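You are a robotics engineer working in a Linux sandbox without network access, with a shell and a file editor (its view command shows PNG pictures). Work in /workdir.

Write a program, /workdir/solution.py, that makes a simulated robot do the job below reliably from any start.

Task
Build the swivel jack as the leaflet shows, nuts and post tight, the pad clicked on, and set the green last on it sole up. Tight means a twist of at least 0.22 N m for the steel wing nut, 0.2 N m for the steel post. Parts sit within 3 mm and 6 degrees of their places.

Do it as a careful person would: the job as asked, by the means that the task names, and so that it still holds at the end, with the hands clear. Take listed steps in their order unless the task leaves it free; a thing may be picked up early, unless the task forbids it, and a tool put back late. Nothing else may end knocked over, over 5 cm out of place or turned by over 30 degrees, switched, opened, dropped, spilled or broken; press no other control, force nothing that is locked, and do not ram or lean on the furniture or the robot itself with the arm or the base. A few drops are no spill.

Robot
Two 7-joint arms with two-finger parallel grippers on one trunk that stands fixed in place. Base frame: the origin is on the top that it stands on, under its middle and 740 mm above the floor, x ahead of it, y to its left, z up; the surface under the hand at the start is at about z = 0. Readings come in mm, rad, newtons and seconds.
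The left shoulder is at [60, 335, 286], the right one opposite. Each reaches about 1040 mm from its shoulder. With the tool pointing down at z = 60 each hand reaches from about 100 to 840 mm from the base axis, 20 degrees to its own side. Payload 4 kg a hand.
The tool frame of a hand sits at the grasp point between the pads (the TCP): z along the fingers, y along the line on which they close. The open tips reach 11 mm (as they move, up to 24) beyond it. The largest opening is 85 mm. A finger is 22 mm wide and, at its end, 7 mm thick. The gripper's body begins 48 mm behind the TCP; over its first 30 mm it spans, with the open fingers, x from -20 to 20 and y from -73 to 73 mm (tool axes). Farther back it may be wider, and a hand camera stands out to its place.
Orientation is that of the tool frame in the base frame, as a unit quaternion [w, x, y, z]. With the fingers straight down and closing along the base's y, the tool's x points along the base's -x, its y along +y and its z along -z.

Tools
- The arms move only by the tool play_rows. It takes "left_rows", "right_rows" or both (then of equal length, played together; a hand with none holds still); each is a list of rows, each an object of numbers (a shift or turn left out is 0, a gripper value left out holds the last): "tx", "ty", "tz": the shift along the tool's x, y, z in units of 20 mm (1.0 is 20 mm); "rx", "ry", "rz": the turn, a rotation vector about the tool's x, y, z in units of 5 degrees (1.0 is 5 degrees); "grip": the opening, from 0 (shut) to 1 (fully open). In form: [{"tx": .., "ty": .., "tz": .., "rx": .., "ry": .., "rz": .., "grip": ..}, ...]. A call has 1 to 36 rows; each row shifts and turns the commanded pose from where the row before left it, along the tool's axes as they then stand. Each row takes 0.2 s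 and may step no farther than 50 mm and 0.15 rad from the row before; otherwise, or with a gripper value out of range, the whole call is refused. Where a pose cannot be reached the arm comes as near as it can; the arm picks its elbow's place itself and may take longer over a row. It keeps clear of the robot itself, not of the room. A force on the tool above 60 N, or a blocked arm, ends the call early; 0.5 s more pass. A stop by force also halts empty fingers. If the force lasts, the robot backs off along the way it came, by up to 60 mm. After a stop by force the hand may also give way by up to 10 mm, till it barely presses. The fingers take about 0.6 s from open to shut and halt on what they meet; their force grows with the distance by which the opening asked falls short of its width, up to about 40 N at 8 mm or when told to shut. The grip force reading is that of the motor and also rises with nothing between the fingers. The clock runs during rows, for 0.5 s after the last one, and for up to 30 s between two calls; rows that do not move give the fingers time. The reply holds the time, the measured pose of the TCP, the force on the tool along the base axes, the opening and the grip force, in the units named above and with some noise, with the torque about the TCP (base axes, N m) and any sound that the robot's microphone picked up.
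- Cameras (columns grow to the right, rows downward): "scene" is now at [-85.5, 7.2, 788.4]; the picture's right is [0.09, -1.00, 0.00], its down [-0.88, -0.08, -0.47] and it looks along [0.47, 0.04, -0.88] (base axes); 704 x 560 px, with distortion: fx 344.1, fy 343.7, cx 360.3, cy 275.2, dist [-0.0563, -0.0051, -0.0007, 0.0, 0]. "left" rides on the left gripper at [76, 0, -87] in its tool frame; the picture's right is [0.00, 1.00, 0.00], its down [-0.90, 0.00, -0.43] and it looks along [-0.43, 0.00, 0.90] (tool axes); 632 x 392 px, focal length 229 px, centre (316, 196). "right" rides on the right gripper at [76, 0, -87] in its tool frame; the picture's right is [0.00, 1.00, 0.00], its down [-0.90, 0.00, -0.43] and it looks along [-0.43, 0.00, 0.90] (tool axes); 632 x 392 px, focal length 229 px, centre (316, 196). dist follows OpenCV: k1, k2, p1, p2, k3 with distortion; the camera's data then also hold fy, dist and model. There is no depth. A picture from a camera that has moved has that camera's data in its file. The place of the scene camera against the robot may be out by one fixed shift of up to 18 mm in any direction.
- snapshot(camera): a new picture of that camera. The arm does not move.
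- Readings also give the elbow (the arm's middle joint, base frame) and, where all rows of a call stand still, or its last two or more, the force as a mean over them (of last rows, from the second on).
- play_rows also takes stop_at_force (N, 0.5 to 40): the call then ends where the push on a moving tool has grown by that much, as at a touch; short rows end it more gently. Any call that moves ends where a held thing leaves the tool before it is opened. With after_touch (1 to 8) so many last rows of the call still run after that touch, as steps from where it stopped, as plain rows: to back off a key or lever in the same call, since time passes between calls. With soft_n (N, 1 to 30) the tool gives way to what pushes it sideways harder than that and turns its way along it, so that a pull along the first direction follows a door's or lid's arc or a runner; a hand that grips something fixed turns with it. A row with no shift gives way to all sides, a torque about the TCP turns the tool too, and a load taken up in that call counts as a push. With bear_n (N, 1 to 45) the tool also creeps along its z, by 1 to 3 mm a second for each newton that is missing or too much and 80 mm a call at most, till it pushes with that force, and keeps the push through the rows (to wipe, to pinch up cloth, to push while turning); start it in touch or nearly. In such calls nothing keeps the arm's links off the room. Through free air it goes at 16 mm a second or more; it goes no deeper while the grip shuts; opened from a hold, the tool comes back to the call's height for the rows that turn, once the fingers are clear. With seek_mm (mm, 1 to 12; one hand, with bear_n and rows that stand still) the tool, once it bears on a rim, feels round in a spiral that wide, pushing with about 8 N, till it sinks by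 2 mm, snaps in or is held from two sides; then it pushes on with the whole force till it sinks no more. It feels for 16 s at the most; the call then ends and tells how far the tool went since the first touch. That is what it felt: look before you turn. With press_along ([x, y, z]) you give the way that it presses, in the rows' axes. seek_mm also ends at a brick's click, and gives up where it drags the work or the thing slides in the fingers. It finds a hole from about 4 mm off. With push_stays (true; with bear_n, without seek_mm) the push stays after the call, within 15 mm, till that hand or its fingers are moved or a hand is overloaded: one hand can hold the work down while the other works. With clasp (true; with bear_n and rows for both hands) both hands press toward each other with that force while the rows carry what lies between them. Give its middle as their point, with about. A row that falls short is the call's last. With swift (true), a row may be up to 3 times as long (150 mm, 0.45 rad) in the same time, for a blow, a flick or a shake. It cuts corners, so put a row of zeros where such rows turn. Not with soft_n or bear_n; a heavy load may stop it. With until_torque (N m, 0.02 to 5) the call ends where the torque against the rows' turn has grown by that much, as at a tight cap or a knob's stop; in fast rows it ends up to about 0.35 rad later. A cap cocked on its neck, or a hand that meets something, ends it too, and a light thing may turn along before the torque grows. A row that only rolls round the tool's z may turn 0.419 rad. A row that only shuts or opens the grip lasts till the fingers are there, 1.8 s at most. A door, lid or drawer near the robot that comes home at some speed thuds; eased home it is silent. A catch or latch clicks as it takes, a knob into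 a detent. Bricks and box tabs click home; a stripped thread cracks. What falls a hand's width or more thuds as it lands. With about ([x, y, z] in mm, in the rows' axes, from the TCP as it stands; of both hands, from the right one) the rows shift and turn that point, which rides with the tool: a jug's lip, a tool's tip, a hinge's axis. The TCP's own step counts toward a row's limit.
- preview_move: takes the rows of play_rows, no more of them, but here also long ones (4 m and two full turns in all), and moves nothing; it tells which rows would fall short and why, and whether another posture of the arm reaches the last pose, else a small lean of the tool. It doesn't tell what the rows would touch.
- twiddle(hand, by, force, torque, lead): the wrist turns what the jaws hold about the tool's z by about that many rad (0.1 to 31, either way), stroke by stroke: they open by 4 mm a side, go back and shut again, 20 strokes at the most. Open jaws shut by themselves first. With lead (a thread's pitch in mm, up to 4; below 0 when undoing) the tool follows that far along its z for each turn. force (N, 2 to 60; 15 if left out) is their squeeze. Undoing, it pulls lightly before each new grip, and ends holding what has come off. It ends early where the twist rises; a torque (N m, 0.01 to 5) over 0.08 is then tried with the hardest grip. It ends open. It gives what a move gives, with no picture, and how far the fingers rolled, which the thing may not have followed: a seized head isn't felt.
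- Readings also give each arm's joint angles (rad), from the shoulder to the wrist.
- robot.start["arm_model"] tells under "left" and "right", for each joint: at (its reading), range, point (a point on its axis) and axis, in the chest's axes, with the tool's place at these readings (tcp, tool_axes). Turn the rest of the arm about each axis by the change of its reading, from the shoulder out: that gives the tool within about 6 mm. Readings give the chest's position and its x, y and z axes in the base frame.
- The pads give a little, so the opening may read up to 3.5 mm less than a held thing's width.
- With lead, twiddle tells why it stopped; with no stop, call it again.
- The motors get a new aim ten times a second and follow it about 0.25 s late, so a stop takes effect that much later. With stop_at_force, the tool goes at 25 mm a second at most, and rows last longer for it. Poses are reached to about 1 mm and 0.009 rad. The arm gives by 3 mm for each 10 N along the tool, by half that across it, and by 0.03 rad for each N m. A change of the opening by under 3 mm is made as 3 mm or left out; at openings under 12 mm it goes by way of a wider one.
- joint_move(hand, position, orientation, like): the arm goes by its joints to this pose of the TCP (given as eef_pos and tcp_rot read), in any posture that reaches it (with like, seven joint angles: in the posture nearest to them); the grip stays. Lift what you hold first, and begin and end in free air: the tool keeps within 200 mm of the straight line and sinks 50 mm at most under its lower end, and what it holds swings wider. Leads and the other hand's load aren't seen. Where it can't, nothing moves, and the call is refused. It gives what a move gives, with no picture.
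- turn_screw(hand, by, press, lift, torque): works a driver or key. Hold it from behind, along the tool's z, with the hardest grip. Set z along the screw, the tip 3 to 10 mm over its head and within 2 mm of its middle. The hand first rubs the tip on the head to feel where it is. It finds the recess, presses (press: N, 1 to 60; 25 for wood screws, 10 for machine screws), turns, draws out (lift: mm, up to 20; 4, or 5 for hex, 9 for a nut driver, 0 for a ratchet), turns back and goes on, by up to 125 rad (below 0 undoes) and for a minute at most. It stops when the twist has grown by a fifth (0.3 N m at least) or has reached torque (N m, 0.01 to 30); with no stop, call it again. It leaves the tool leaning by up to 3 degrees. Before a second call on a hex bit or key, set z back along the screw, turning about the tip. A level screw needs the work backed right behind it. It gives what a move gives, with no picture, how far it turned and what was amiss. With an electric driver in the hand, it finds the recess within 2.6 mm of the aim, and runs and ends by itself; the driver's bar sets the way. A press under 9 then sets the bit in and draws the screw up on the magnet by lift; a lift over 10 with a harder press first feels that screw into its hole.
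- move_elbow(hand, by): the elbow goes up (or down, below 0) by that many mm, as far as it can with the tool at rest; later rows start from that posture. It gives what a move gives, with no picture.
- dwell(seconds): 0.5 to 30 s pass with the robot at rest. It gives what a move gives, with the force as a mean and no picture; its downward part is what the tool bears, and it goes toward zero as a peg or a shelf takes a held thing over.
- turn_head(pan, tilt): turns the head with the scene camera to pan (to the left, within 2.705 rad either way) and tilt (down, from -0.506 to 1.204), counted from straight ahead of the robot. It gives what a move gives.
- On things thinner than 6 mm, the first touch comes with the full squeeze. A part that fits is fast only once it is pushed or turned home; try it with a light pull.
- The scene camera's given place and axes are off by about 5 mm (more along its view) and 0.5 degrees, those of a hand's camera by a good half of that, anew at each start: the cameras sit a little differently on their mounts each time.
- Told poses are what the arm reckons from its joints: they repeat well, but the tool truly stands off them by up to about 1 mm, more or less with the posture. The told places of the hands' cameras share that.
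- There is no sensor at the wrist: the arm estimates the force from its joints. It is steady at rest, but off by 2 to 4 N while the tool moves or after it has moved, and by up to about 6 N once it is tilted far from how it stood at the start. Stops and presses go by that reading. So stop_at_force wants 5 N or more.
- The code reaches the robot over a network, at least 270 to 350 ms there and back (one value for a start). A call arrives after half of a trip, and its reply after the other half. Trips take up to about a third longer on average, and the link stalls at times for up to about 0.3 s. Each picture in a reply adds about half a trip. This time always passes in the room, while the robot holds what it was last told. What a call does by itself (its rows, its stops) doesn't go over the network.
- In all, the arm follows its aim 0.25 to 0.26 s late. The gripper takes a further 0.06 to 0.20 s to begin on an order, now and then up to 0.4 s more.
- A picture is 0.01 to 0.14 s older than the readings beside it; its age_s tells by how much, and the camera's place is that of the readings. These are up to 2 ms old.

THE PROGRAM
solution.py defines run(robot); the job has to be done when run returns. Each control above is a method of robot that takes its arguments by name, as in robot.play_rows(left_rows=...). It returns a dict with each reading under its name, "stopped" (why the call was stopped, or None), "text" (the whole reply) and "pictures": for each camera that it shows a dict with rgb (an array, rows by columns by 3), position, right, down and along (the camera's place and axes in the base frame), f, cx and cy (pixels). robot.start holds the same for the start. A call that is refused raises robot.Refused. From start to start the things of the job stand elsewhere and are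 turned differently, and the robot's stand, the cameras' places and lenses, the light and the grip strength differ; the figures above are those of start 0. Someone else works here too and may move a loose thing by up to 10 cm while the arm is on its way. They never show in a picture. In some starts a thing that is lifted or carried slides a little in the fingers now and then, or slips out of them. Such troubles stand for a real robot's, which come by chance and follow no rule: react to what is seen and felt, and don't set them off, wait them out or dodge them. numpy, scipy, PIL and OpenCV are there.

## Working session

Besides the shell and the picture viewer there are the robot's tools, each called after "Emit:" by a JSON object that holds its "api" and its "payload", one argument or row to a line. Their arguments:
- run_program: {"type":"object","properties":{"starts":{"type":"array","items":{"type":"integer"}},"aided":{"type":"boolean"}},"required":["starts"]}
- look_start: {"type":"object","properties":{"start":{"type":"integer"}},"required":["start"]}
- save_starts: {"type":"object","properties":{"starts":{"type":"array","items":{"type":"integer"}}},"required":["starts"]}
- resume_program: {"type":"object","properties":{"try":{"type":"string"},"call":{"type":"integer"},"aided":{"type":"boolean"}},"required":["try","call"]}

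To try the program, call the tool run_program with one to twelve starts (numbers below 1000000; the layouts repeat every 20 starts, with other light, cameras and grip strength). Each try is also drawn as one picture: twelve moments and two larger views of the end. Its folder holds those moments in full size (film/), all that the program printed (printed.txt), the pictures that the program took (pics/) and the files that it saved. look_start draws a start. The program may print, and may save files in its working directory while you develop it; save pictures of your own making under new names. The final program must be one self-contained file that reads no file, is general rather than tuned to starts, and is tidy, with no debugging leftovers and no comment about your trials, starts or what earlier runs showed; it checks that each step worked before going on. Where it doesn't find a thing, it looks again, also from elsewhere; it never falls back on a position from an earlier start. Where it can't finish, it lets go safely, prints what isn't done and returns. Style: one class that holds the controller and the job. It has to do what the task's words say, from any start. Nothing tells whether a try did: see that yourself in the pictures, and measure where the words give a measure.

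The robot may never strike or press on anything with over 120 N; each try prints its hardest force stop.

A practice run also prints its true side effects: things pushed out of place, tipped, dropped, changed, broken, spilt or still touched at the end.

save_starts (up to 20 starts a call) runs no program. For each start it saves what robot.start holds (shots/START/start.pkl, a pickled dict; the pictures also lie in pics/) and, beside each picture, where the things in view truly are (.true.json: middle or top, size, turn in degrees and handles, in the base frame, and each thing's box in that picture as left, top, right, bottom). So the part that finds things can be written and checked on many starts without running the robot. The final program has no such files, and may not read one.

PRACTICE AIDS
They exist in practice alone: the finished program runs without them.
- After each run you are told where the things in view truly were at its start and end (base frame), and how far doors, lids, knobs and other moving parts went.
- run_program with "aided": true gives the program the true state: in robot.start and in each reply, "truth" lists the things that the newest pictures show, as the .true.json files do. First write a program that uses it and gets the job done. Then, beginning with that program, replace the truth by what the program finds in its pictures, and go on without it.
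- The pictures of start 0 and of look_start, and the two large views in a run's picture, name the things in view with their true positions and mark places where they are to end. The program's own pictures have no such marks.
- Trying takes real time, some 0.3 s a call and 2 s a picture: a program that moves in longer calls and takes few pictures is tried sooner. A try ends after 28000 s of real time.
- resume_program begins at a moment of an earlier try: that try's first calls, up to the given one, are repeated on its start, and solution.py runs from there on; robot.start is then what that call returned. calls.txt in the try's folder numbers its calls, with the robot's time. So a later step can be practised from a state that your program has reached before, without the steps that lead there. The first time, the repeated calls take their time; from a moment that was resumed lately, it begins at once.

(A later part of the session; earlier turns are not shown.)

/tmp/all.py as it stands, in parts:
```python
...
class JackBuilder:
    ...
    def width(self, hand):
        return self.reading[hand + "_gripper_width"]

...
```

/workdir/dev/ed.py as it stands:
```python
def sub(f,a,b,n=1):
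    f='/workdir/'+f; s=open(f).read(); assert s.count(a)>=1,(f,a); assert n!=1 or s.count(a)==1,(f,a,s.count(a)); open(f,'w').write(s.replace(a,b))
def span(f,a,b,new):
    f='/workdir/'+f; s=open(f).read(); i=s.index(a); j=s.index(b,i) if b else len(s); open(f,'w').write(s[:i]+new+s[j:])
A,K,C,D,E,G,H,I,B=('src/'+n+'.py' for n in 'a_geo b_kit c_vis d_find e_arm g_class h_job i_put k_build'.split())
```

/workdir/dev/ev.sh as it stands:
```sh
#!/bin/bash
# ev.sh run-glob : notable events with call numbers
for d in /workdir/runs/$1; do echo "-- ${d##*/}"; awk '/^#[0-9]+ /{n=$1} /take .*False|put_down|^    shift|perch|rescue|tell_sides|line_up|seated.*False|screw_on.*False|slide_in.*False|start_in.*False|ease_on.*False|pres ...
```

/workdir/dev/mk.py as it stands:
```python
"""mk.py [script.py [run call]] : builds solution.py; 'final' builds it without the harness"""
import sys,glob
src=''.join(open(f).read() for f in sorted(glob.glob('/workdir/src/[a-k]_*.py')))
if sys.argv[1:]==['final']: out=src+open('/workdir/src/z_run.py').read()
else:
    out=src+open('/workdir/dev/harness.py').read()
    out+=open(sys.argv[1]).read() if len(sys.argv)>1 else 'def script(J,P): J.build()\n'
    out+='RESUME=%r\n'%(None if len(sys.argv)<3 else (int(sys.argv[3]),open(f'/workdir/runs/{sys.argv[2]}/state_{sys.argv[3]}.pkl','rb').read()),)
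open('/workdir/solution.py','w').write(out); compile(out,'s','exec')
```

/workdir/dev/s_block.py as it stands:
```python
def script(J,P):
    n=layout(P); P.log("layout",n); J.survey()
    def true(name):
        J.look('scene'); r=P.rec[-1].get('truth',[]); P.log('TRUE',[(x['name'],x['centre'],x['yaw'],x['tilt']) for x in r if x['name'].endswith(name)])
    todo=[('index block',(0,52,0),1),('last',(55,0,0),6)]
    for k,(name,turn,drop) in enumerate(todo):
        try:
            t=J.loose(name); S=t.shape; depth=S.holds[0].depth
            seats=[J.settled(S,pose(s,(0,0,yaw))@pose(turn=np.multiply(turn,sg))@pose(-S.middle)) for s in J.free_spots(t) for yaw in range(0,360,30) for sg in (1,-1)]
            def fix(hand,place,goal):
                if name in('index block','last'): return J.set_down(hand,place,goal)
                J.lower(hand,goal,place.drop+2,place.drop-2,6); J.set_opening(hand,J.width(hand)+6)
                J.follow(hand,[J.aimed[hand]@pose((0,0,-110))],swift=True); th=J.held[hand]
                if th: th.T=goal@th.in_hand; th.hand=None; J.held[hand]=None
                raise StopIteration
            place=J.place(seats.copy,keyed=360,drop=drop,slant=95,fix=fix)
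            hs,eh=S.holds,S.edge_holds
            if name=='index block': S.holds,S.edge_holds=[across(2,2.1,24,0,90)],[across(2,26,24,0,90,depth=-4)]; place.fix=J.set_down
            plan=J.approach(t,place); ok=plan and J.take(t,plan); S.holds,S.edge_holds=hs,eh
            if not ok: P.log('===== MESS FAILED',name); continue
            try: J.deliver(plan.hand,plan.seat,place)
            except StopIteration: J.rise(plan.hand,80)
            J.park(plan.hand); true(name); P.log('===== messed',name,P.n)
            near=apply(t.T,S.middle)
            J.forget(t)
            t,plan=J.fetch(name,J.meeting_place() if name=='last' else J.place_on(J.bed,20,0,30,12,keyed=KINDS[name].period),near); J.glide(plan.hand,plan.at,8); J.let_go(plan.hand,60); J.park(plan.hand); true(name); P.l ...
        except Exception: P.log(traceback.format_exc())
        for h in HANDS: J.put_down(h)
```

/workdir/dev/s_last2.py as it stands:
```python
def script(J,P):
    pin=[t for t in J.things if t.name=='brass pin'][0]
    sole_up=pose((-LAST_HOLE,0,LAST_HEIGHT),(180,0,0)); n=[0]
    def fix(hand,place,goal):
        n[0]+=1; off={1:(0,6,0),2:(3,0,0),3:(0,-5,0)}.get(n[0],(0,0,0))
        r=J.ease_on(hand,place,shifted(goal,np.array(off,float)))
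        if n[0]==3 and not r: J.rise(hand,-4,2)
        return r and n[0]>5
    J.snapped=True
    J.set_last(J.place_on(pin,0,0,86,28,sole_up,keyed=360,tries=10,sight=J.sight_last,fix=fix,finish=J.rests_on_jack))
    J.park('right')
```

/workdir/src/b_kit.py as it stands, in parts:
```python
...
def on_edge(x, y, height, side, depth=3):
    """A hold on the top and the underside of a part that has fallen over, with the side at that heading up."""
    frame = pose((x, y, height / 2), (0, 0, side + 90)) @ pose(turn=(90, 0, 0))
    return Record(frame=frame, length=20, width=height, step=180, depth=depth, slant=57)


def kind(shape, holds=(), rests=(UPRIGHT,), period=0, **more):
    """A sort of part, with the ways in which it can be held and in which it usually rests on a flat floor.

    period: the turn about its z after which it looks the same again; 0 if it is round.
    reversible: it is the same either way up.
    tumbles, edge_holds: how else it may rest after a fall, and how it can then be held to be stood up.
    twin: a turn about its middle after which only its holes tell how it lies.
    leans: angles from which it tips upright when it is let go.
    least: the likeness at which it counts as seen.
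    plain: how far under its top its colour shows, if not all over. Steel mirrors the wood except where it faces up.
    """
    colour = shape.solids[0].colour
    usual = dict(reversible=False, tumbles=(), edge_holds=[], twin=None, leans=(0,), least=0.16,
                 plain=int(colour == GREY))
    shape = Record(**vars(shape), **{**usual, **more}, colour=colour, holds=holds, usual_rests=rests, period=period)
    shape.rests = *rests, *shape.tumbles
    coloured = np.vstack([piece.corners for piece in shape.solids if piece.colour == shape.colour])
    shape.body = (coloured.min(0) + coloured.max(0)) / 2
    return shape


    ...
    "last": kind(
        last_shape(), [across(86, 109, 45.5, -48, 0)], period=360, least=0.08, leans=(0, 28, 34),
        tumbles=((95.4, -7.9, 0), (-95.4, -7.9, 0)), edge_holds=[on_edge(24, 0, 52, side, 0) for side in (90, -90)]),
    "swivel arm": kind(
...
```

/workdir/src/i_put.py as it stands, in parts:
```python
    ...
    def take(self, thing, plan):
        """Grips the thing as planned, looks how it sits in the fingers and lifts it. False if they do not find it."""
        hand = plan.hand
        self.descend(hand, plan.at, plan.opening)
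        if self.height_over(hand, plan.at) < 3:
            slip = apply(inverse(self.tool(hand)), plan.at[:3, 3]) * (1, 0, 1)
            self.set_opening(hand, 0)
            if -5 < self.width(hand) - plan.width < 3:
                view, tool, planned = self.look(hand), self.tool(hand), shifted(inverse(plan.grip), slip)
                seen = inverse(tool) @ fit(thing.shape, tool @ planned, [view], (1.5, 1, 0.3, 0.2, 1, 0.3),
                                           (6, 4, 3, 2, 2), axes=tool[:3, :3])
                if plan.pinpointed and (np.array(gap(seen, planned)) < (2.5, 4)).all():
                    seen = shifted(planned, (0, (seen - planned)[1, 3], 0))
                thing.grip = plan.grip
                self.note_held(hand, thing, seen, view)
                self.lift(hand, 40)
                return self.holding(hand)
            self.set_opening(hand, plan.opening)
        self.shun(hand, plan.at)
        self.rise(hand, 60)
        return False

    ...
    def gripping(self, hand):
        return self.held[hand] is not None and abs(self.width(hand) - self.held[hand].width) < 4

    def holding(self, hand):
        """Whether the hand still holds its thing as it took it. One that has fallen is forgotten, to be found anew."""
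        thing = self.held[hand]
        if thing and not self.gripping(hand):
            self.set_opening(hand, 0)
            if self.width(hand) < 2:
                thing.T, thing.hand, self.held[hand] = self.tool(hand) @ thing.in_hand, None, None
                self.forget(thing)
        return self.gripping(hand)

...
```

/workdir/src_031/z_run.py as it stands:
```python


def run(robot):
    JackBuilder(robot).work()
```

```bash
cd /workdir && cat src/h_job.py
```

```text
    def survey(self):
        """Finds the bed, calibrates both hand cameras on it and notes where the parts lie."""
        T = self.find_bed(self.view_of("scene", self.robot.start["pictures"]["scene"]))
        for hand, y in product(HANDS, (100, 300, -100)):
            if T is None:
                self.make_way(hand)
                view = self.look_at(hand, (300, y, 20), distance=380)
                T = self.find_bed(view) if view else None
        if T is None:
            raise RuntimeError("the bed plate was not found")
        self.set_out(T)
        views = []
        for hand in ("right", "left"):
            seen = self.look_around(hand)
            if len(seen) < 3:
                raise RuntimeError(f"the {hand} hand does not get over the bed plate")
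            starts = [T] + [place for place in map(self.find_bed, seen[-3:]) if place is not None]
            starts.append(part_way(starts[-1], starts[min(1, len(starts) - 1)], 0.5))
            T = max((calibrate(BED, start, seen) for start in starts), key=lambda fitted: fitted.support).T
            self.mount[hand] = calibrate(BED, T, seen).mount
            if edge_support(BED, T, seen) < 0.25:
                raise RuntimeError(f"the {hand} camera does not see the bed plate clearly")
            self.set_out(T)
            views += seen
        self.take_stock(views)

    def look_around(self, hand, aside=0):
        """Views of this hand's half of the bench, the last three of them from over the bed."""
        side, nearest = (1, -130) if hand == "right" else (-1, -30)
        lookouts = [(260, 150, 0, 300), (380, 110, -70, 300), (340, nearest + 50, -55, 300), (260, nearest, 0, 300),
                    (20, 0, 85, 250), (0, 20 - 70 * side, 0, 280), (0, 0, -85, 250)]
        self.make_way(hand)
        views = [self.look_at(hand, apply(self.bed.T, (side * (x + aside), y, 0)),
                              [180 + side * yaw + turn for turn in (0, -25, 25)], distance)
                 for x, y, yaw, distance in lookouts]
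        return [view for view in views if view]

    def take_stock(self, views):
        """Sorts out afresh which loose part is which, and makes sure of the tall ones that a hand could run into."""
        self.things = self.built()
        for view in views:
            mark_plates(view, self.things)
        self.spot(self.missing(), views)
        for name in ("last", "swivel arm", "sleeve", "spindle foot"):
            if name in self.missing():
                self.search(name, None)

    def known(self, name):
        found = [thing for thing in self.things if thing.name == name and not thing.built]
        return max(found, key=lambda thing: thing.score, default=None)

    def search(self, name, near):
        """Looks for such a part where it was last, then all over, and closely at whatever is a little like it."""
        spots = [apply(self.bed.T, (x, y, 0)) for x in (300, 100, -120, -330, 480, -500) for y in (170, 20, -140)]
        views, hints = [], []
        if near is not None:
            hints.append(np.r_[near[:2], 15])
            spots = 3 * hints + sorted(spots, key=lambda spot: np.linalg.norm(spot - near))
        while spots and not self.known(name):
            spot = spots.pop(0)
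            hand = "left" if spot[1] > 150 else "right"
            self.make_way(hand)
            view = self.look_at(hand, spot, [*np.roll([225, 135, 180], -len(views)), 265, 95], 230 + KINDS[name].radius)
            if view:
                mark_plates(view, self.built())
                views.append(view)
                self.spot(self.missing(), views[-3:])
                for score, _, T in self.candidates([name], [view], self.obstacles())[:1]:
                    at = apply(T, KINDS[name].middle)
                    if score > KINDS[name].least / 2 and all(np.linalg.norm(at - hint) > 70 for hint in hints):
                        hints.append(at)
                        spots = [at, at, *spots]
        return views

    def loose(self, name, near=None):
        """A loose part of that name. If none is seen clearly, whatever is most like it is laid on the open board."""
        for _ in range(3):
            views = self.search(name, near)
            if self.known(name):
                return self.known(name)
            self.spot([name] * (near is not None), views[:4], 0.3)
            doubtful = self.known(name)
            if doubtful is None:
                break
            self.shift(doubtful)
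            self.forget(doubtful)
            near = doubtful.T[:3, 3]
        raise RuntimeError(f"the {name} was not found")

    def knows(self, thing):
        return any(thing is other for other in self.things)

    def forget(self, thing):
        self.things = [other for other in self.things if other is not thing]

    def confirm(self, thing, view):
        """Measures a loose thing again with a new view. False if it is no longer there."""
        shape, others, views = thing.shape, self.obstacles(thing), [view, *thing.views[:2]]
        T = fit(shape, thing.T, [view], (3, 3, 0.5, 1, 1, 5), (6, 4, 3, 2), others)
        score, T = self.measure(shape, T, views, others)
        if score < 0.3:
            score, T = self.measure(shape, T, views, others, True)
        fresh = self.likeness(shape, T, [view], others)
        if fresh < 0.35 and shape.radius < 40:  # it may have rolled since the earlier views
            pixel = project(view, apply(T, shape.body))[0]
            for start in self.guesses(shape, view, evidence_of(view, shape.colour, others), pixel):
                rival, place = self.measure(shape, start, [view], others)
                if rival > max(1.35 * fresh, shape.least):
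                    score, fresh, T, views = rival, rival / 1.35, place, [view]
        outlined = edge_support(shape, T, [view], others) > 0.27 and shows_colour(shape, T, view)
        if fresh < 0.7 * shape.least and not outlined:
            return False
        thing.T, thing.score, thing.views = T, max(score, 0.01), views
        return True

    def review(self, view, target):
        """Checks the target and the loose things around it in a new view, and finds again those that have moved.

        A bystander that is neither confirmed nor found elsewhere stays an obstacle, with a score of 0.
        """
        mark_plates(view, self.built())
        around = [thing for thing in self.things if not thing.built and thing.hand is None and thing is not target
                  and gap(thing.T, target.T)[0] < 110 + thing.shape.radius
                  and unhidden(view, apply(thing.T, thing.shape.skin[::7]), self.obstacles(thing)).mean() > 0.8]
        for thing in around:
            if not self.confirm(thing, view):
                thing.score = 0.0
        if not self.confirm(target, view):
            self.forget(target)
        self.spot(self.missing(), [view])

    def tell_sides(self, hand, thing, view):
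        """Turns the thing's pose round if its holes show that it lies the other way."""
        shape, T = thing.shape, thing.T
        middle, yaw = apply(T, shape.middle), heading(T[:3, 2])
        if not shape.period and abs(T[2, 2]) < 0.5:
            start = self.aimed[hand]
            view = self.look_at(hand, middle, [yaw + turn for turn in (0, 180, 30, -30, 150, 210)], 170, (25, -55))
            self.travel(hand, start)
        if view:
            twin = self.settled(shape, twisted(T, 0, T[:3, :3] @ shape.twin, middle))
            fits = [[fit(shape, S @ pose((0, y, 0)), [view], (2, 2, 0.5, 1, 1, 3), (4, 3, 2)) for y in (0, -4, 4)]
                    for S in (T, twin)]
            own, other = (max(edge_support(shape, S, [view], (), True) for S in poses) for poses in fits)
            thing.T = twin if other > 1.2 * own else T

    # ------------------------------------------------------------ choosing a grip

    def aliases(self, thing):
        """The poses that describe the thing for a grip: a round one with its x downhill, a lying nut on both wings."""
        shape, poses = thing.shape, [thing.T]
        if shape.reversible:
            poses.append(thing.T @ pose(2 * shape.middle * UP, UPSIDE_DOWN))
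            poses = [T for T in poses if T[2, 2] > -0.3]
        if not shape.period and tilt_of(poses[0]) > 175:
            return [poses[0] @ spin(yaw) for yaw in range(0, 360, 30)]
        if not shape.period:
            return [T @ spin(heading(-T[2, :3]) if tilt_of(T) > 1 else -heading(T[:3, 0])) for T in poses]
        if thing.name == "wing nut" and tilt_of(thing.T) > 60:
            T, rim = thing.T, pose((0, -8.2, 9.8))
            T = shifted(T, 8 * T[2, 0] * T[:3, 0] * (1, 1, 0)) @ spin(heading(T[2, :3]) - 90)
            return [T @ rim @ pose(turn=(max(0, 119 - tilt_of(T)), 0, 0)) @ inverse(rim)]
        return poses

    def grips(self, thing, place):
        """Ways to hold the thing clear of its floor and its seat, as (cost, its pose, the tool in its frame, width)."""
        shape, seat = thing.shape, place.seats()[0]
        bottom = apply(seat, shape.corners)[:, 2].min() - place.drop
        holds = [(hold, bottom + 2) for hold in shape.holds]
        holds += [(hold, bottom - 4) for hold in shape.edge_holds if place.fix == self.set_down]
        for T, (hold, under) in product(self.aliases(thing), holds):
            line, later, tip = T @ hold.frame, seat @ hold.frame, finger_tip(hold.width)
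            lying, thin = 60 < tilt_of(line) < 150, hold.length < 5
            tips = box((-11, 11), np.outer((-1, 1), (hold.width / 2, hold.width / 2 + 15)).ravel(), (tip,))
            for yaw, lean, offset in product(range(0, 360, hold.step), LEANS, (0, 6, -6) if thin else (0, 5, -5)):
                grip = pointing_down(yaw, lean) @ pose((offset, 0, (15 if lying else hold.depth) - tip))
                slant, seat_slant = slant_of(line @ grip), slant_of(later @ grip)
                if slant > (hold.slant if lying else 57) or seat_slant > place.slant or offset and (lying or not lean):
                    continue
                if lying:  # the fingers' lowest corner goes under the middle of the line
                    corner = apply(grip, tips[apply(line @ grip, tips)[:, 2].argmin()])
                    grip = shifted(grip, -corner[2] * min(1, slant / 30) * UP)
                for where, floor in ((later, under), (line, None)):
                    points = apply(where @ grip, tips)
                    floor = self.floor_under(points, 1) + 1 - 0.7 * thin if floor is None else floor
                    way = unit(where[2, :3] - where[2, :3] @ grip[:3, 1] * grip[:3, 1])
                    grip = shifted(grip, way * max(0, *floor - points[:, 2]) / max(0.3, where[2, :3] @ way))
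                along = apply(inverse(grip), np.outer(np.linspace(-0.5, 0.5, 21), hold.length * UP))
                held = ((np.abs(along[:, 0]) < 10) & (along[:, 2] < tip)).mean() * hold.length
                if held > 2.2:
                    cost = (seat_slant / 30) ** 2 + (slant / 40) ** 2 + 5 / held + abs(offset) / 25
                    cost += 3 * thin / max(0.5, tip - along[10, 2])
                    cost += 6 * abs((line @ grip)[2, 1]) * lying + 2 * (hold is not shape.holds[0])
                    yield cost, T, hold.frame @ grip, hold.width

    def shun(self, hand, T):
        self.shunned.append((hand, T))

    def wariness(self, hand, T):
        """A cost for poses like those at which this hand has failed before, or with the wrist where it was then."""
        return sum(1.2 * (np.array(gap(T, failed)) < (25, 20)).all() + 0.7 * (np.linalg.norm(wrist_of(T) - wrist_of(failed)) < 40)
                   for other, failed in self.shunned if other == hand)

    def fits_at(self, hand, T, opening, others, rises=(0, 12, 30, 55)):
        """Whether the open hand comes down to T without touching anything."""
        return all(clearance(hand_shape(opening), drawn_up(T, rise), others, 3) > 0.6 for rise in rises)

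    def landing(self, hand, thing, place, grip, width, start):
        """The best of the place's seats for this grip, as (cost, the thing's pose there), or None."""
        options, others = [], self.obstacles(thing)
        for seat, yaw in product(place.seats(), range(0, 360, place.keyed or 15)):
            seat = pose(seat[:3, 3], (spin(yaw) @ seat)[:3, :3])
            T = shifted(seat @ grip, place.drop * UP)
            cost = strain_at(hand, T, shifted(T, (place.entry + 40) * UP), *rolled(T, place.sweep, 120))
            cost += abs(winding(hand, T) - place.sweep / 2) / 30 if place.sweep else overwound(hand, T)
            cost += abs(unwound(hand, start, T)) / 200
            options += [(cost + self.wariness(hand, T), seat, T)] * int(cost < 5)
        for cost, seat, T in sorted(options, key=lambda option: option[0]):
            if self.fits_at(hand, T, width + 7, others) and clearance(
                    thing.shape, shifted(seat, (place.entry + 2) * UP), others, 3) > -1 and all(
                    clearance(hand_shape(width), shifted(S, 30 * UP), self.fixtures[:1], 30) > 18
                    for S in (T, *rolled(T, place.sweep, 45))):
                return cost, seat
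        return None

    def plans(self, thing, place):
        """Grips with which one hand can both take the thing and put it in its place, the best first."""
        options, others, landings, ready = [], self.obstacles(thing), {}, []
        for (cost, T, grip, width), hand in product(self.grips(thing, place), HANDS):
            at = T @ grip
            cost += abs(unwound(hand, self.tool(hand), at)) / 200 + gap(self.tool(hand), at)[0] / 500
            options.append((cost + overwound(hand, at), hand, T, grip, width))
        for cost, hand, T, grip, width in sorted(options, key=lambda option: option[0]):
            while ready and ready[0].cost < cost + 0.3:
                yield ready.pop(0)
            at = T @ grip
            cost += strain_at(hand, at, shifted(at, 60 * UP)) + self.wariness(hand, at)
            key = hand, *(grip if place.keyed else grip[2]).round(2).ravel()
            if cost == np.inf or landings.get(key, True) is None:
                continue
            spare = next((spare for spare in (18, 11, 6) if self.fits_at(
                hand, at, min(width + spare, FULLY_OPEN), [*others, (thing.shape, T)])), None)
            if spare is not None and self.fits_at(hand, at, width + 2, others, (0.8,)):
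                landings[key] = self.landing(hand, thing, place, grip, width, at)
                if landings[key] is not None:
                    ready.append(Record(cost=cost + landings[key][0] + (18 - spare) / 10, hand=hand, at=at, grip=grip,
                                        width=width, opening=width + spare, seat=landings[key][1]))
                    ready.sort(key=lambda plan: plan.cost)
        yield from ready

    # ------------------------------------------------------------ picking up and putting in

    def hover(self, hand, T, least):
        """T raised by at least that much, and until the hand is well clear of everything."""
        poses = [shifted(T, rise * UP) for rise in least + np.arange(0, 121, 10)]
        return max(poses, key=lambda T: min(12, round(self.room(hand, T, 13) / 2) * 2))

    def rehearsed(self, plan, place):
        """Whether the arm, as it now stands, can go on to the grip and from there to the seat."""
        goal = plan.seat @ plan.grip
        over = shifted(goal, (place.entry + 40) * UP)
        return self.in_reach(plan.hand, [self.aimed[plan.hand], plan.at, *course(
            plan.hand, self.aimed[plan.hand], over, over[2, 3], pace=(90, 30)), goal, *rolled(goal, place.sweep, 60)])

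    def approach(self, thing, place):
        """Brings a hand over the thing and measures it from there. Returns the plan, or None if there is none."""
        from_above = False
        for _ in range(8):
            plan = next(self.plans(thing, place), None)
            if plan is None:
                return None
            hand, view = plan.hand, None
            self.make_way(hand)
            if slant_of(plan.at) > 25 and not from_above:
                yaw = yaw_between(pointing_down(0), upright(plan.at))
                view = self.look_at(hand, apply(thing.T, thing.shape.middle), [yaw, yaw + 40, yaw - 40], 190, (0, -15))
            elif self.travel(hand, self.hover(hand, plan.at, 65), [plan.at], FULLY_OPEN):
                view = self.look(hand)
            else:
                self.shun(hand, plan.at)
            from_above = True
            if view is not None:
                self.review(view, thing)
                if not self.knows(thing):
                    return None
                if thing.shape.twin:
                    self.tell_sides(hand, thing, view)
                if thing.name == "wing nut" and 60 < tilt_of(thing.T) < 110:
                    if not self.press_wings(hand, thing):
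                        return None
                    continue
                plan = next((plan for plan in islice(self.plans(thing, place), 6) if plan.hand == hand and (
                    gap(plan.at, self.tool(hand))[1] < 13 and np.hypot(*(plan.at - self.tool(hand))[:2, 3]) < 15)), None)
                if plan and self.rehearsed(plan, place):
                    plan.pinpointed = place.fine and slant_of(plan.at) < 15
                    if plan.pinpointed:
                        T, share = self.pinpoint(hand, thing.shape, thing.T, view, lambda: self.obstacles(thing))
                        plan.at = shifted(plan.at, (T - thing.T)[:3, 3] - share)
                    return plan
                if plan:
                    self.shun(hand, plan.seat @ plan.grip)
        return None
```

```bash
cd /workdir && python3 - <<'E'
exec(open('/workdir/dev/ed.py').read())
sub(K,'''    least: the likeness at which it counts as seen.
''','''    creep: by how much its width in the fingers may change while it is still held well.
    least: the likeness at which it counts as seen.
''')
sub(K,"leans=(0,), least=0.16,\n","leans=(0,), creep=4, least=0.16,\n")
sub(K,"least=0.08, leans=(0, 28, 34),","creep=8, least=0.08, leans=(0, 28, 34),")
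sub(K,"on_edge(24, 0, 52, side, 0)","on_edge(24, 0, 60, side, 0)")
sub(I,'''        return self.held[hand] is not None and abs(self.width(hand) - self.held[hand].width) < 4
''','''        thing = self.held[hand]
        return thing is not None and abs(self.width(hand) - thing.width) < thing.shape.creep
''')
E
grep -n "def on_edge" -A5 src/b_kit.py
sed "s/todo=\[('index block',(0,52,0),1),/todo=[/" dev/s_block.py > dev/s_last2.py; python3 dev/mk.py dev/s_last2.py
```

```text
22:def on_edge(x, y, height, side, depth=3):
23-    """A hold on the top and the underside of a part that has fallen over, with the side at that heading up."""
24-    frame = pose((x, y, height / 2), (0, 0, side + 90)) @ pose(turn=(90, 0, 0))
25-    return Record(frame=frame, length=20, width=height, step=180, depth=depth, slant=57)
26-
27-
```

```bash
cd /workdir && python3 - <<'E'
exec(open('/workdir/dev/ed.py').read())
sub(K,"on_edge(24, 0, 60, side, 0)","on_edge(26, 0, 56, side, 0)")
sub(I,"if -5 < self.width(hand) - plan.width < 3:","if abs(self.width(hand) + 1 - plan.width) < thing.shape.creep:")
sub(K,"creep: by how much its width in the fingers may change while it is still held well.","creep: by how much its width in the fingers may vary while it is still held well.")
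E
python3 dev/mk.py dev/s_last2.py
```

```text
(no output)
```

Emit:
{"api": "run_program", "payload": {
  "starts": [45,46,47,48],
  "aided": true
}}

```text
start 45: the program ran to its end; ended at 231 s after 125 calls; force stops 0; side effects: none; picture: runs/037_start45/film.png
truly, at the start (base frame, mm): spindle foot middle [253.0, 358.0, 40.0], turned -90.0 degrees; steel washer middle [223.0, 535.0, 22.0], turned -90.0 degrees; steel washer middle [273.0, 535.0, 22.0], turned -90.0 degrees; index block middle [202.0, 483.0, 25.0], turned -77.0 degrees; brass bearing ring middle [223.0, -224.0, 16.0], turned -76.0 degrees; swivel arm middle [412.0, 219.0, 63.0], turned -71.0 degrees; black collar middle [128.0, -82.0, 4.0], turned -153.0 degrees; brass last pin middle [438.0, -27.0, 33.0], turned -90.0 degrees; red index pin middle [395.0, 27.0, 21.0], turned 122.0 degrees; long toe sleeve middle [407.0, 80.0, 41.0], turned -92.0 degrees; yellow spacer middle [292.0, -224.0, 17.0], turned -34.0 degrees; yellow spacer middle [251.0, -4.0, 17.0], turned 40.0 degrees; toe saddle middle [441.0, -272.0, 16.0], turned -171.0 degrees; green last middle [406.0, 499.0, 66.0], turned 100.0 degrees; steel wing nut middle [132.0, 22.0, 9.0], turned 178.0 degrees; steel wing nut middle [206.0, -60.0, 21.0], turned 149.0 degrees
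truly, at the end (base frame, mm): spindle foot middle [253.0, 358.0, 40.0], turned -90.0 degrees; steel washer middle [223.0, 535.0, 22.0], turned -90.0 degrees; steel washer middle [273.0, 535.0, 22.0], turned -90.0 degrees; index block middle [202.0, 483.0, 25.0], turned -77.0 degrees; brass bearing ring middle [223.0, -224.0, 16.0], turned -76.0 degrees; swivel arm middle [412.0, 219.0, 63.0], turned -71.0 degrees; black collar middle [128.0, -82.0, 4.0], turned -153.0 degrees; red index pin middle [394.0, 28.0, 21.0], turned 122.0 degrees; long toe sleeve middle [407.0, 80.0, 41.0], turned -92.0 degrees; yellow spacer middle [292.0, -224.0, 17.0], turned -34.0 degrees; yellow spacer middle [251.0, -4.0, 17.0], turned 40.0 degrees; toe saddle middle [441.0, -272.0, 16.0], turned -170.0 degrees; green last middle [404.0, 500.0, 66.0], turned 20.0 degrees; steel wing nut middle [132.0, 22.0, 9.0], turned 178.0 degrees; steel wing nut middle [203.0, -59.0, 20.0], turned 149.0 degrees; steel post middle [117.0, 73.0, 14.0], turned 159.0 degrees

start 46: the program ran to its end; ended at 265 s after 126 calls; force stops 0; side effects: none; picture: runs/037_start46/film.png
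truly, at the start (base frame, mm): spindle foot middle [303.0, 308.0, 40.0], turned -90.0 degrees; steel washer middle [273.0, 485.0, 22.0], turned -90.0 degrees; steel washer middle [323.0, 485.0, 22.0], turned -90.0 degrees; index block middle [452.0, 281.0, 25.0], turned -102.0 degrees; brass bearing ring middle [119.0, -194.0, 4.0], turned 24.0 degrees; swivel arm middle [428.0, 133.0, 63.0], turned -99.0 degrees; black collar middle [334.0, -95.0, 16.0], turned 118.0 degrees; brass last pin middle [488.0, -77.0, 33.0], turned -90.0 degrees; red index pin middle [461.0, -268.0, 21.0], turned 82.0 degrees; long toe sleeve middle [419.0, -166.0, 41.0], turned -69.0 degrees; yellow spacer middle [273.0, -94.0, 17.0], turned 101.0 degrees; yellow spacer middle [107.0, 37.0, 5.0], turned 67.0 degrees; toe saddle middle [436.0, -87.0, 23.0], turned -27.0 degrees; green last middle [518.0, 468.0, 66.0], turned 81.0 degrees; steel wing nut middle [200.0, 21.0, 9.0], turned -45.0 degrees; steel wing nut middle [339.0, -274.0, 21.0], turned -58.0 degrees
truly, at the end (base frame, mm): spindle foot middle [303.0, 308.0, 40.0], turned -90.0 degrees; steel washer middle [273.0, 485.0, 22.0], turned -90.0 degrees; steel washer middle [323.0, 485.0, 22.0], turned -90.0 degrees; index block middle [452.0, 281.0, 25.0], turned -102.0 degrees; brass bearing ring middle [119.0, -194.0, 4.0], turned 24.0 degrees; swivel arm middle [428.0, 133.0, 63.0], turned -99.0 degrees; black collar middle [334.0, -95.0, 16.0], turned 118.0 degrees; brass last pin middle [488.0, -77.0, 33.0], turned -90.0 degrees; red index pin middle [461.0, -267.0, 21.0], turned 82.0 degrees; long toe sleeve middle [419.0, -166.0, 41.0], turned -69.0 degrees; yellow spacer middle [273.0, -94.0, 17.0], turned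 101.0 degrees; yellow spacer middle [107.0, 37.0, 5.0], turned 67.0 degrees; toe saddle middle [436.0, -87.0, 23.0], turned -27.0 degrees; green last middle [578.0, 571.0, 54.0], turned -22.0 degrees; steel wing nut middle [200.0, 21.0, 9.0], turned -45.0 degrees; steel wing nut middle [337.0, -272.0, 20.0], turned -58.0 degrees

start 47: the program ran to its end; ended at 226 s after 105 calls; force stops 0; side effects: none; picture: runs/037_start47/film.png
truly, at the start (base frame, mm): spindle foot middle [303.0, 308.0, 40.0], turned -90.0 degrees; steel washer middle [273.0, 485.0, 22.0], turned -90.0 degrees; steel washer middle [323.0, 485.0, 22.0], turned -90.0 degrees; index block middle [294.0, 551.0, 20.0], turned -111.0 degrees; brass bearing ring middle [219.0, -253.0, 16.0], turned -170.0 degrees; swivel arm middle [472.0, 150.0, 63.0], turned -97.0 degrees; black collar middle [339.0, -246.0, 16.0], turned 148.0 degrees; brass last pin middle [488.0, -77.0, 33.0], turned -90.0 degrees; red index pin middle [415.0, 4.0, 21.0], turned 166.0 degrees; long toe sleeve middle [430.0, -115.0, 41.0], turned -136.0 degrees; yellow spacer middle [344.0, -39.0, 17.0], turned -4.0 degrees; yellow spacer middle [204.0, -63.0, 5.0], turned -145.0 degrees; toe saddle middle [486.0, -265.0, 23.0], turned -35.0 degrees; green last middle [424.0, 480.0, 66.0], turned 93.0 degrees; steel wing nut middle [156.0, -126.0, 8.0], turned -112.0 degrees; steel wing nut middle [265.0, -58.0, 20.0], turned 36.0 degrees
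truly, at the end (base frame, mm): spindle foot middle [303.0, 308.0, 40.0], turned -90.0 degrees; steel washer middle [273.0, 485.0, 22.0], turned -90.0 degrees; steel washer middle [323.0, 486.0, 22.0], turned -89.0 degrees; index block middle [293.0, 551.0, 20.0], turned -111.0 degrees; brass bearing ring middle [219.0, -253.0, 16.0], turned -170.0 degrees; swivel arm middle [472.0, 151.0, 63.0], turned -97.0 degrees; black collar middle [339.0, -246.0, 16.0], turned 148.0 degrees; brass last pin middle [488.0, -77.0, 33.0], turned -90.0 degrees; red index pin middle [415.0, 4.0, 21.0], turned 166.0 degrees; long toe sleeve middle [430.0, -115.0, 41.0], turned -135.0 degrees; yellow spacer middle [344.0, -39.0, 17.0], turned -3.0 degrees; yellow spacer middle [204.0, -63.0, 5.0], turned -145.0 degrees; toe saddle middle [486.0, -265.0, 23.0], turned -35.0 degrees; green last middle [422.0, 480.0, 66.0], turned 24.0 degrees; steel wing nut middle [156.0, -126.0, 8.0], turned -112.0 degrees; steel wing nut middle [265.0, -58.0, 20.0], turned 36.0 degrees

start 48: the program ran to its end; ended at 245 s after 119 calls; force stops 0; side effects: none; picture: runs/037_start48/film.png
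truly, at the start (base frame, mm): spindle foot middle [253.0, 308.0, 40.0], turned -90.0 degrees; steel washer middle [273.0, 485.0, 22.0], turned -90.0 degrees; index block middle [176.0, 440.0, 25.0], turned 102.0 degrees; brass bearing ring middle [15.0, -203.0, 4.0], turned 137.0 degrees; swivel arm middle [420.0, 179.0, 63.0], turned 116.0 degrees; black collar middle [158.0, -75.0, 11.0], turned -78.0 degrees; brass last pin middle [438.0, -77.0, 33.0], turned -90.0 degrees; red index pin middle [371.0, 24.0, 21.0], turned -78.0 degrees; long toe sleeve middle [420.0, -290.0, 41.0], turned -41.0 degrees; yellow spacer middle [254.0, -301.0, 17.0], turned -91.0 degrees; yellow spacer middle [294.0, -176.0, 17.0], turned 151.0 degrees; toe saddle middle [473.0, -221.0, 23.0], turned 16.0 degrees; green last middle [453.0, 507.0, 66.0], turned 62.0 degrees; steel wing nut middle [123.0, -11.0, 9.0], turned 61.0 degrees; steel wing nut middle [185.0, -150.0, 21.0], turned -175.0 degrees; steel post middle [304.0, -57.0, 26.0], turned 77.0 degrees
truly, at the end (base frame, mm): spindle foot middle [253.0, 308.0, 40.0], turned -90.0 degrees; steel washer middle [273.0, 485.0, 22.0], turned -90.0 degrees; index block middle [176.0, 440.0, 25.0], turned 102.0 degrees; brass bearing ring middle [15.0, -203.0, 4.0], turned 137.0 degrees; swivel arm middle [420.0, 179.0, 63.0], turned 116.0 degrees; black collar middle [158.0, -75.0, 11.0], turned -78.0 degrees; red index pin middle [371.0, 25.0, 21.0], turned -78.0 degrees; long toe sleeve middle [420.0, -290.0, 41.0], turned -41.0 degrees; yellow spacer middle [254.0, -301.0, 17.0], turned -91.0 degrees; yellow spacer middle [294.0, -176.0, 17.0], turned 151.0 degrees; toe saddle middle [473.0, -221.0, 23.0], turned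 16.0 degrees; green last middle [445.0, 504.0, 66.0], turned 33.0 degrees; steel wing nut middle [123.0, -11.0, 9.0], turned 61.0 degrees; steel wing nut middle [182.0, -151.0, 20.0], turned -175.0 degrees; steel post middle [304.0, -57.0, 26.0], turned 77.0 degrees; rubber toe pad middle [360.0, -224.0, 18.0], turned 149.0 degrees
```

```bash
cd /workdir && dev/ev.sh '037_*' | cut -c1-1500; grep -h "=====" runs/037_*/log.txt; tail -8 runs/037_start46/log.txt | cut -c1-200
```

```text
-- 037_start45
#52 take_stock ; #69REFUSED joint_move it found no way there; nothing moved; #89TRUE [('green last', [418.0, 477.0, 45.0], 31.0, 95)]; #125TRUE [('green last', [404.0, 500.0, 66.0], 20.0, 0)]; 
-- 037_start46
#46 take_stock ; #64TRUE [('green last', [504.0, 490.0, 42.0], 33.0, 95)]; #88 put_down left ; #126TRUE [('green last', [578.0, 571.0, 54.0], -22.0, 0)]; 
-- 037_start47
#51 take_stock ; #69TRUE [('green last', [434.0, 458.0, 45.0], 29.0, 95)]; #105TRUE [('green last', [422.0, 480.0, 66.0], 24.0, 0)]; 
-- 037_start48
#53 take_stock ; #84TRUE [('green last', [443.0, 525.0, 43.0], 30.0, 95)]; #119TRUE [('green last', [445.0, 504.0, 66.0], 33.0, 0)]; 
===== survey  done at call 52 t 84.7
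===== messed last 89
===== fetched last 125
===== survey  done at call 46 t 73.5
===== messed last 64
===== fetched last 126
===== survey  done at call 51 t 93.7
===== messed last 69
===== fetched last 105
===== survey  done at call 53 t 100.9
===== messed last 84
===== fetched last 119
#121 t257 c0  left_rows=1 p[534.5, 587.2, 105.2] F[0.4, -0.1, 0.0] M[-0.01, 0.13, 0.19] w54.7 g0.0 q[-0.1, 0.8, 0.7, 1.5, -0.6, 1.1, 1.3] 
#122 t259 c0  left_rows=4 p[534.7, 587.2, 165.3] F[0.1, 0.1, -0.5] M[-0.07, -0.03, 0.14] w54.7 g0.1 q[-0.1, 0.7, 0.7, 1.4, -0.5, 1.2, 1.3] 
#124 t262 c0  left_rows=9 p[334.0, 638.6, 290.1] F[0.8, 0.3, -0.6] M[-0.2, -0.08, 0.27] w54.7 g0.2 q[-0.0, 0.4, 1.2, 1.6, -0.4, 1.4, 0.5] 
#125 t264 c0 move_elbow hand=left by=29.333028051620857 p[334.3, 638.6, 290.3] F[0.2, 0.6, -0.2] M[0.03, -0.13, 0.19] w54.7 g0.0 q[-0.4, 0.3, 0.6, 1.6, -0.2, 1.3, 0.2] 
#126 c0 pic27
TRUE [('green last', [578.0, 571.0, 54.0], -22.0, 0)]
===== fetched last 126
end 126 cpu 51.931686635
```

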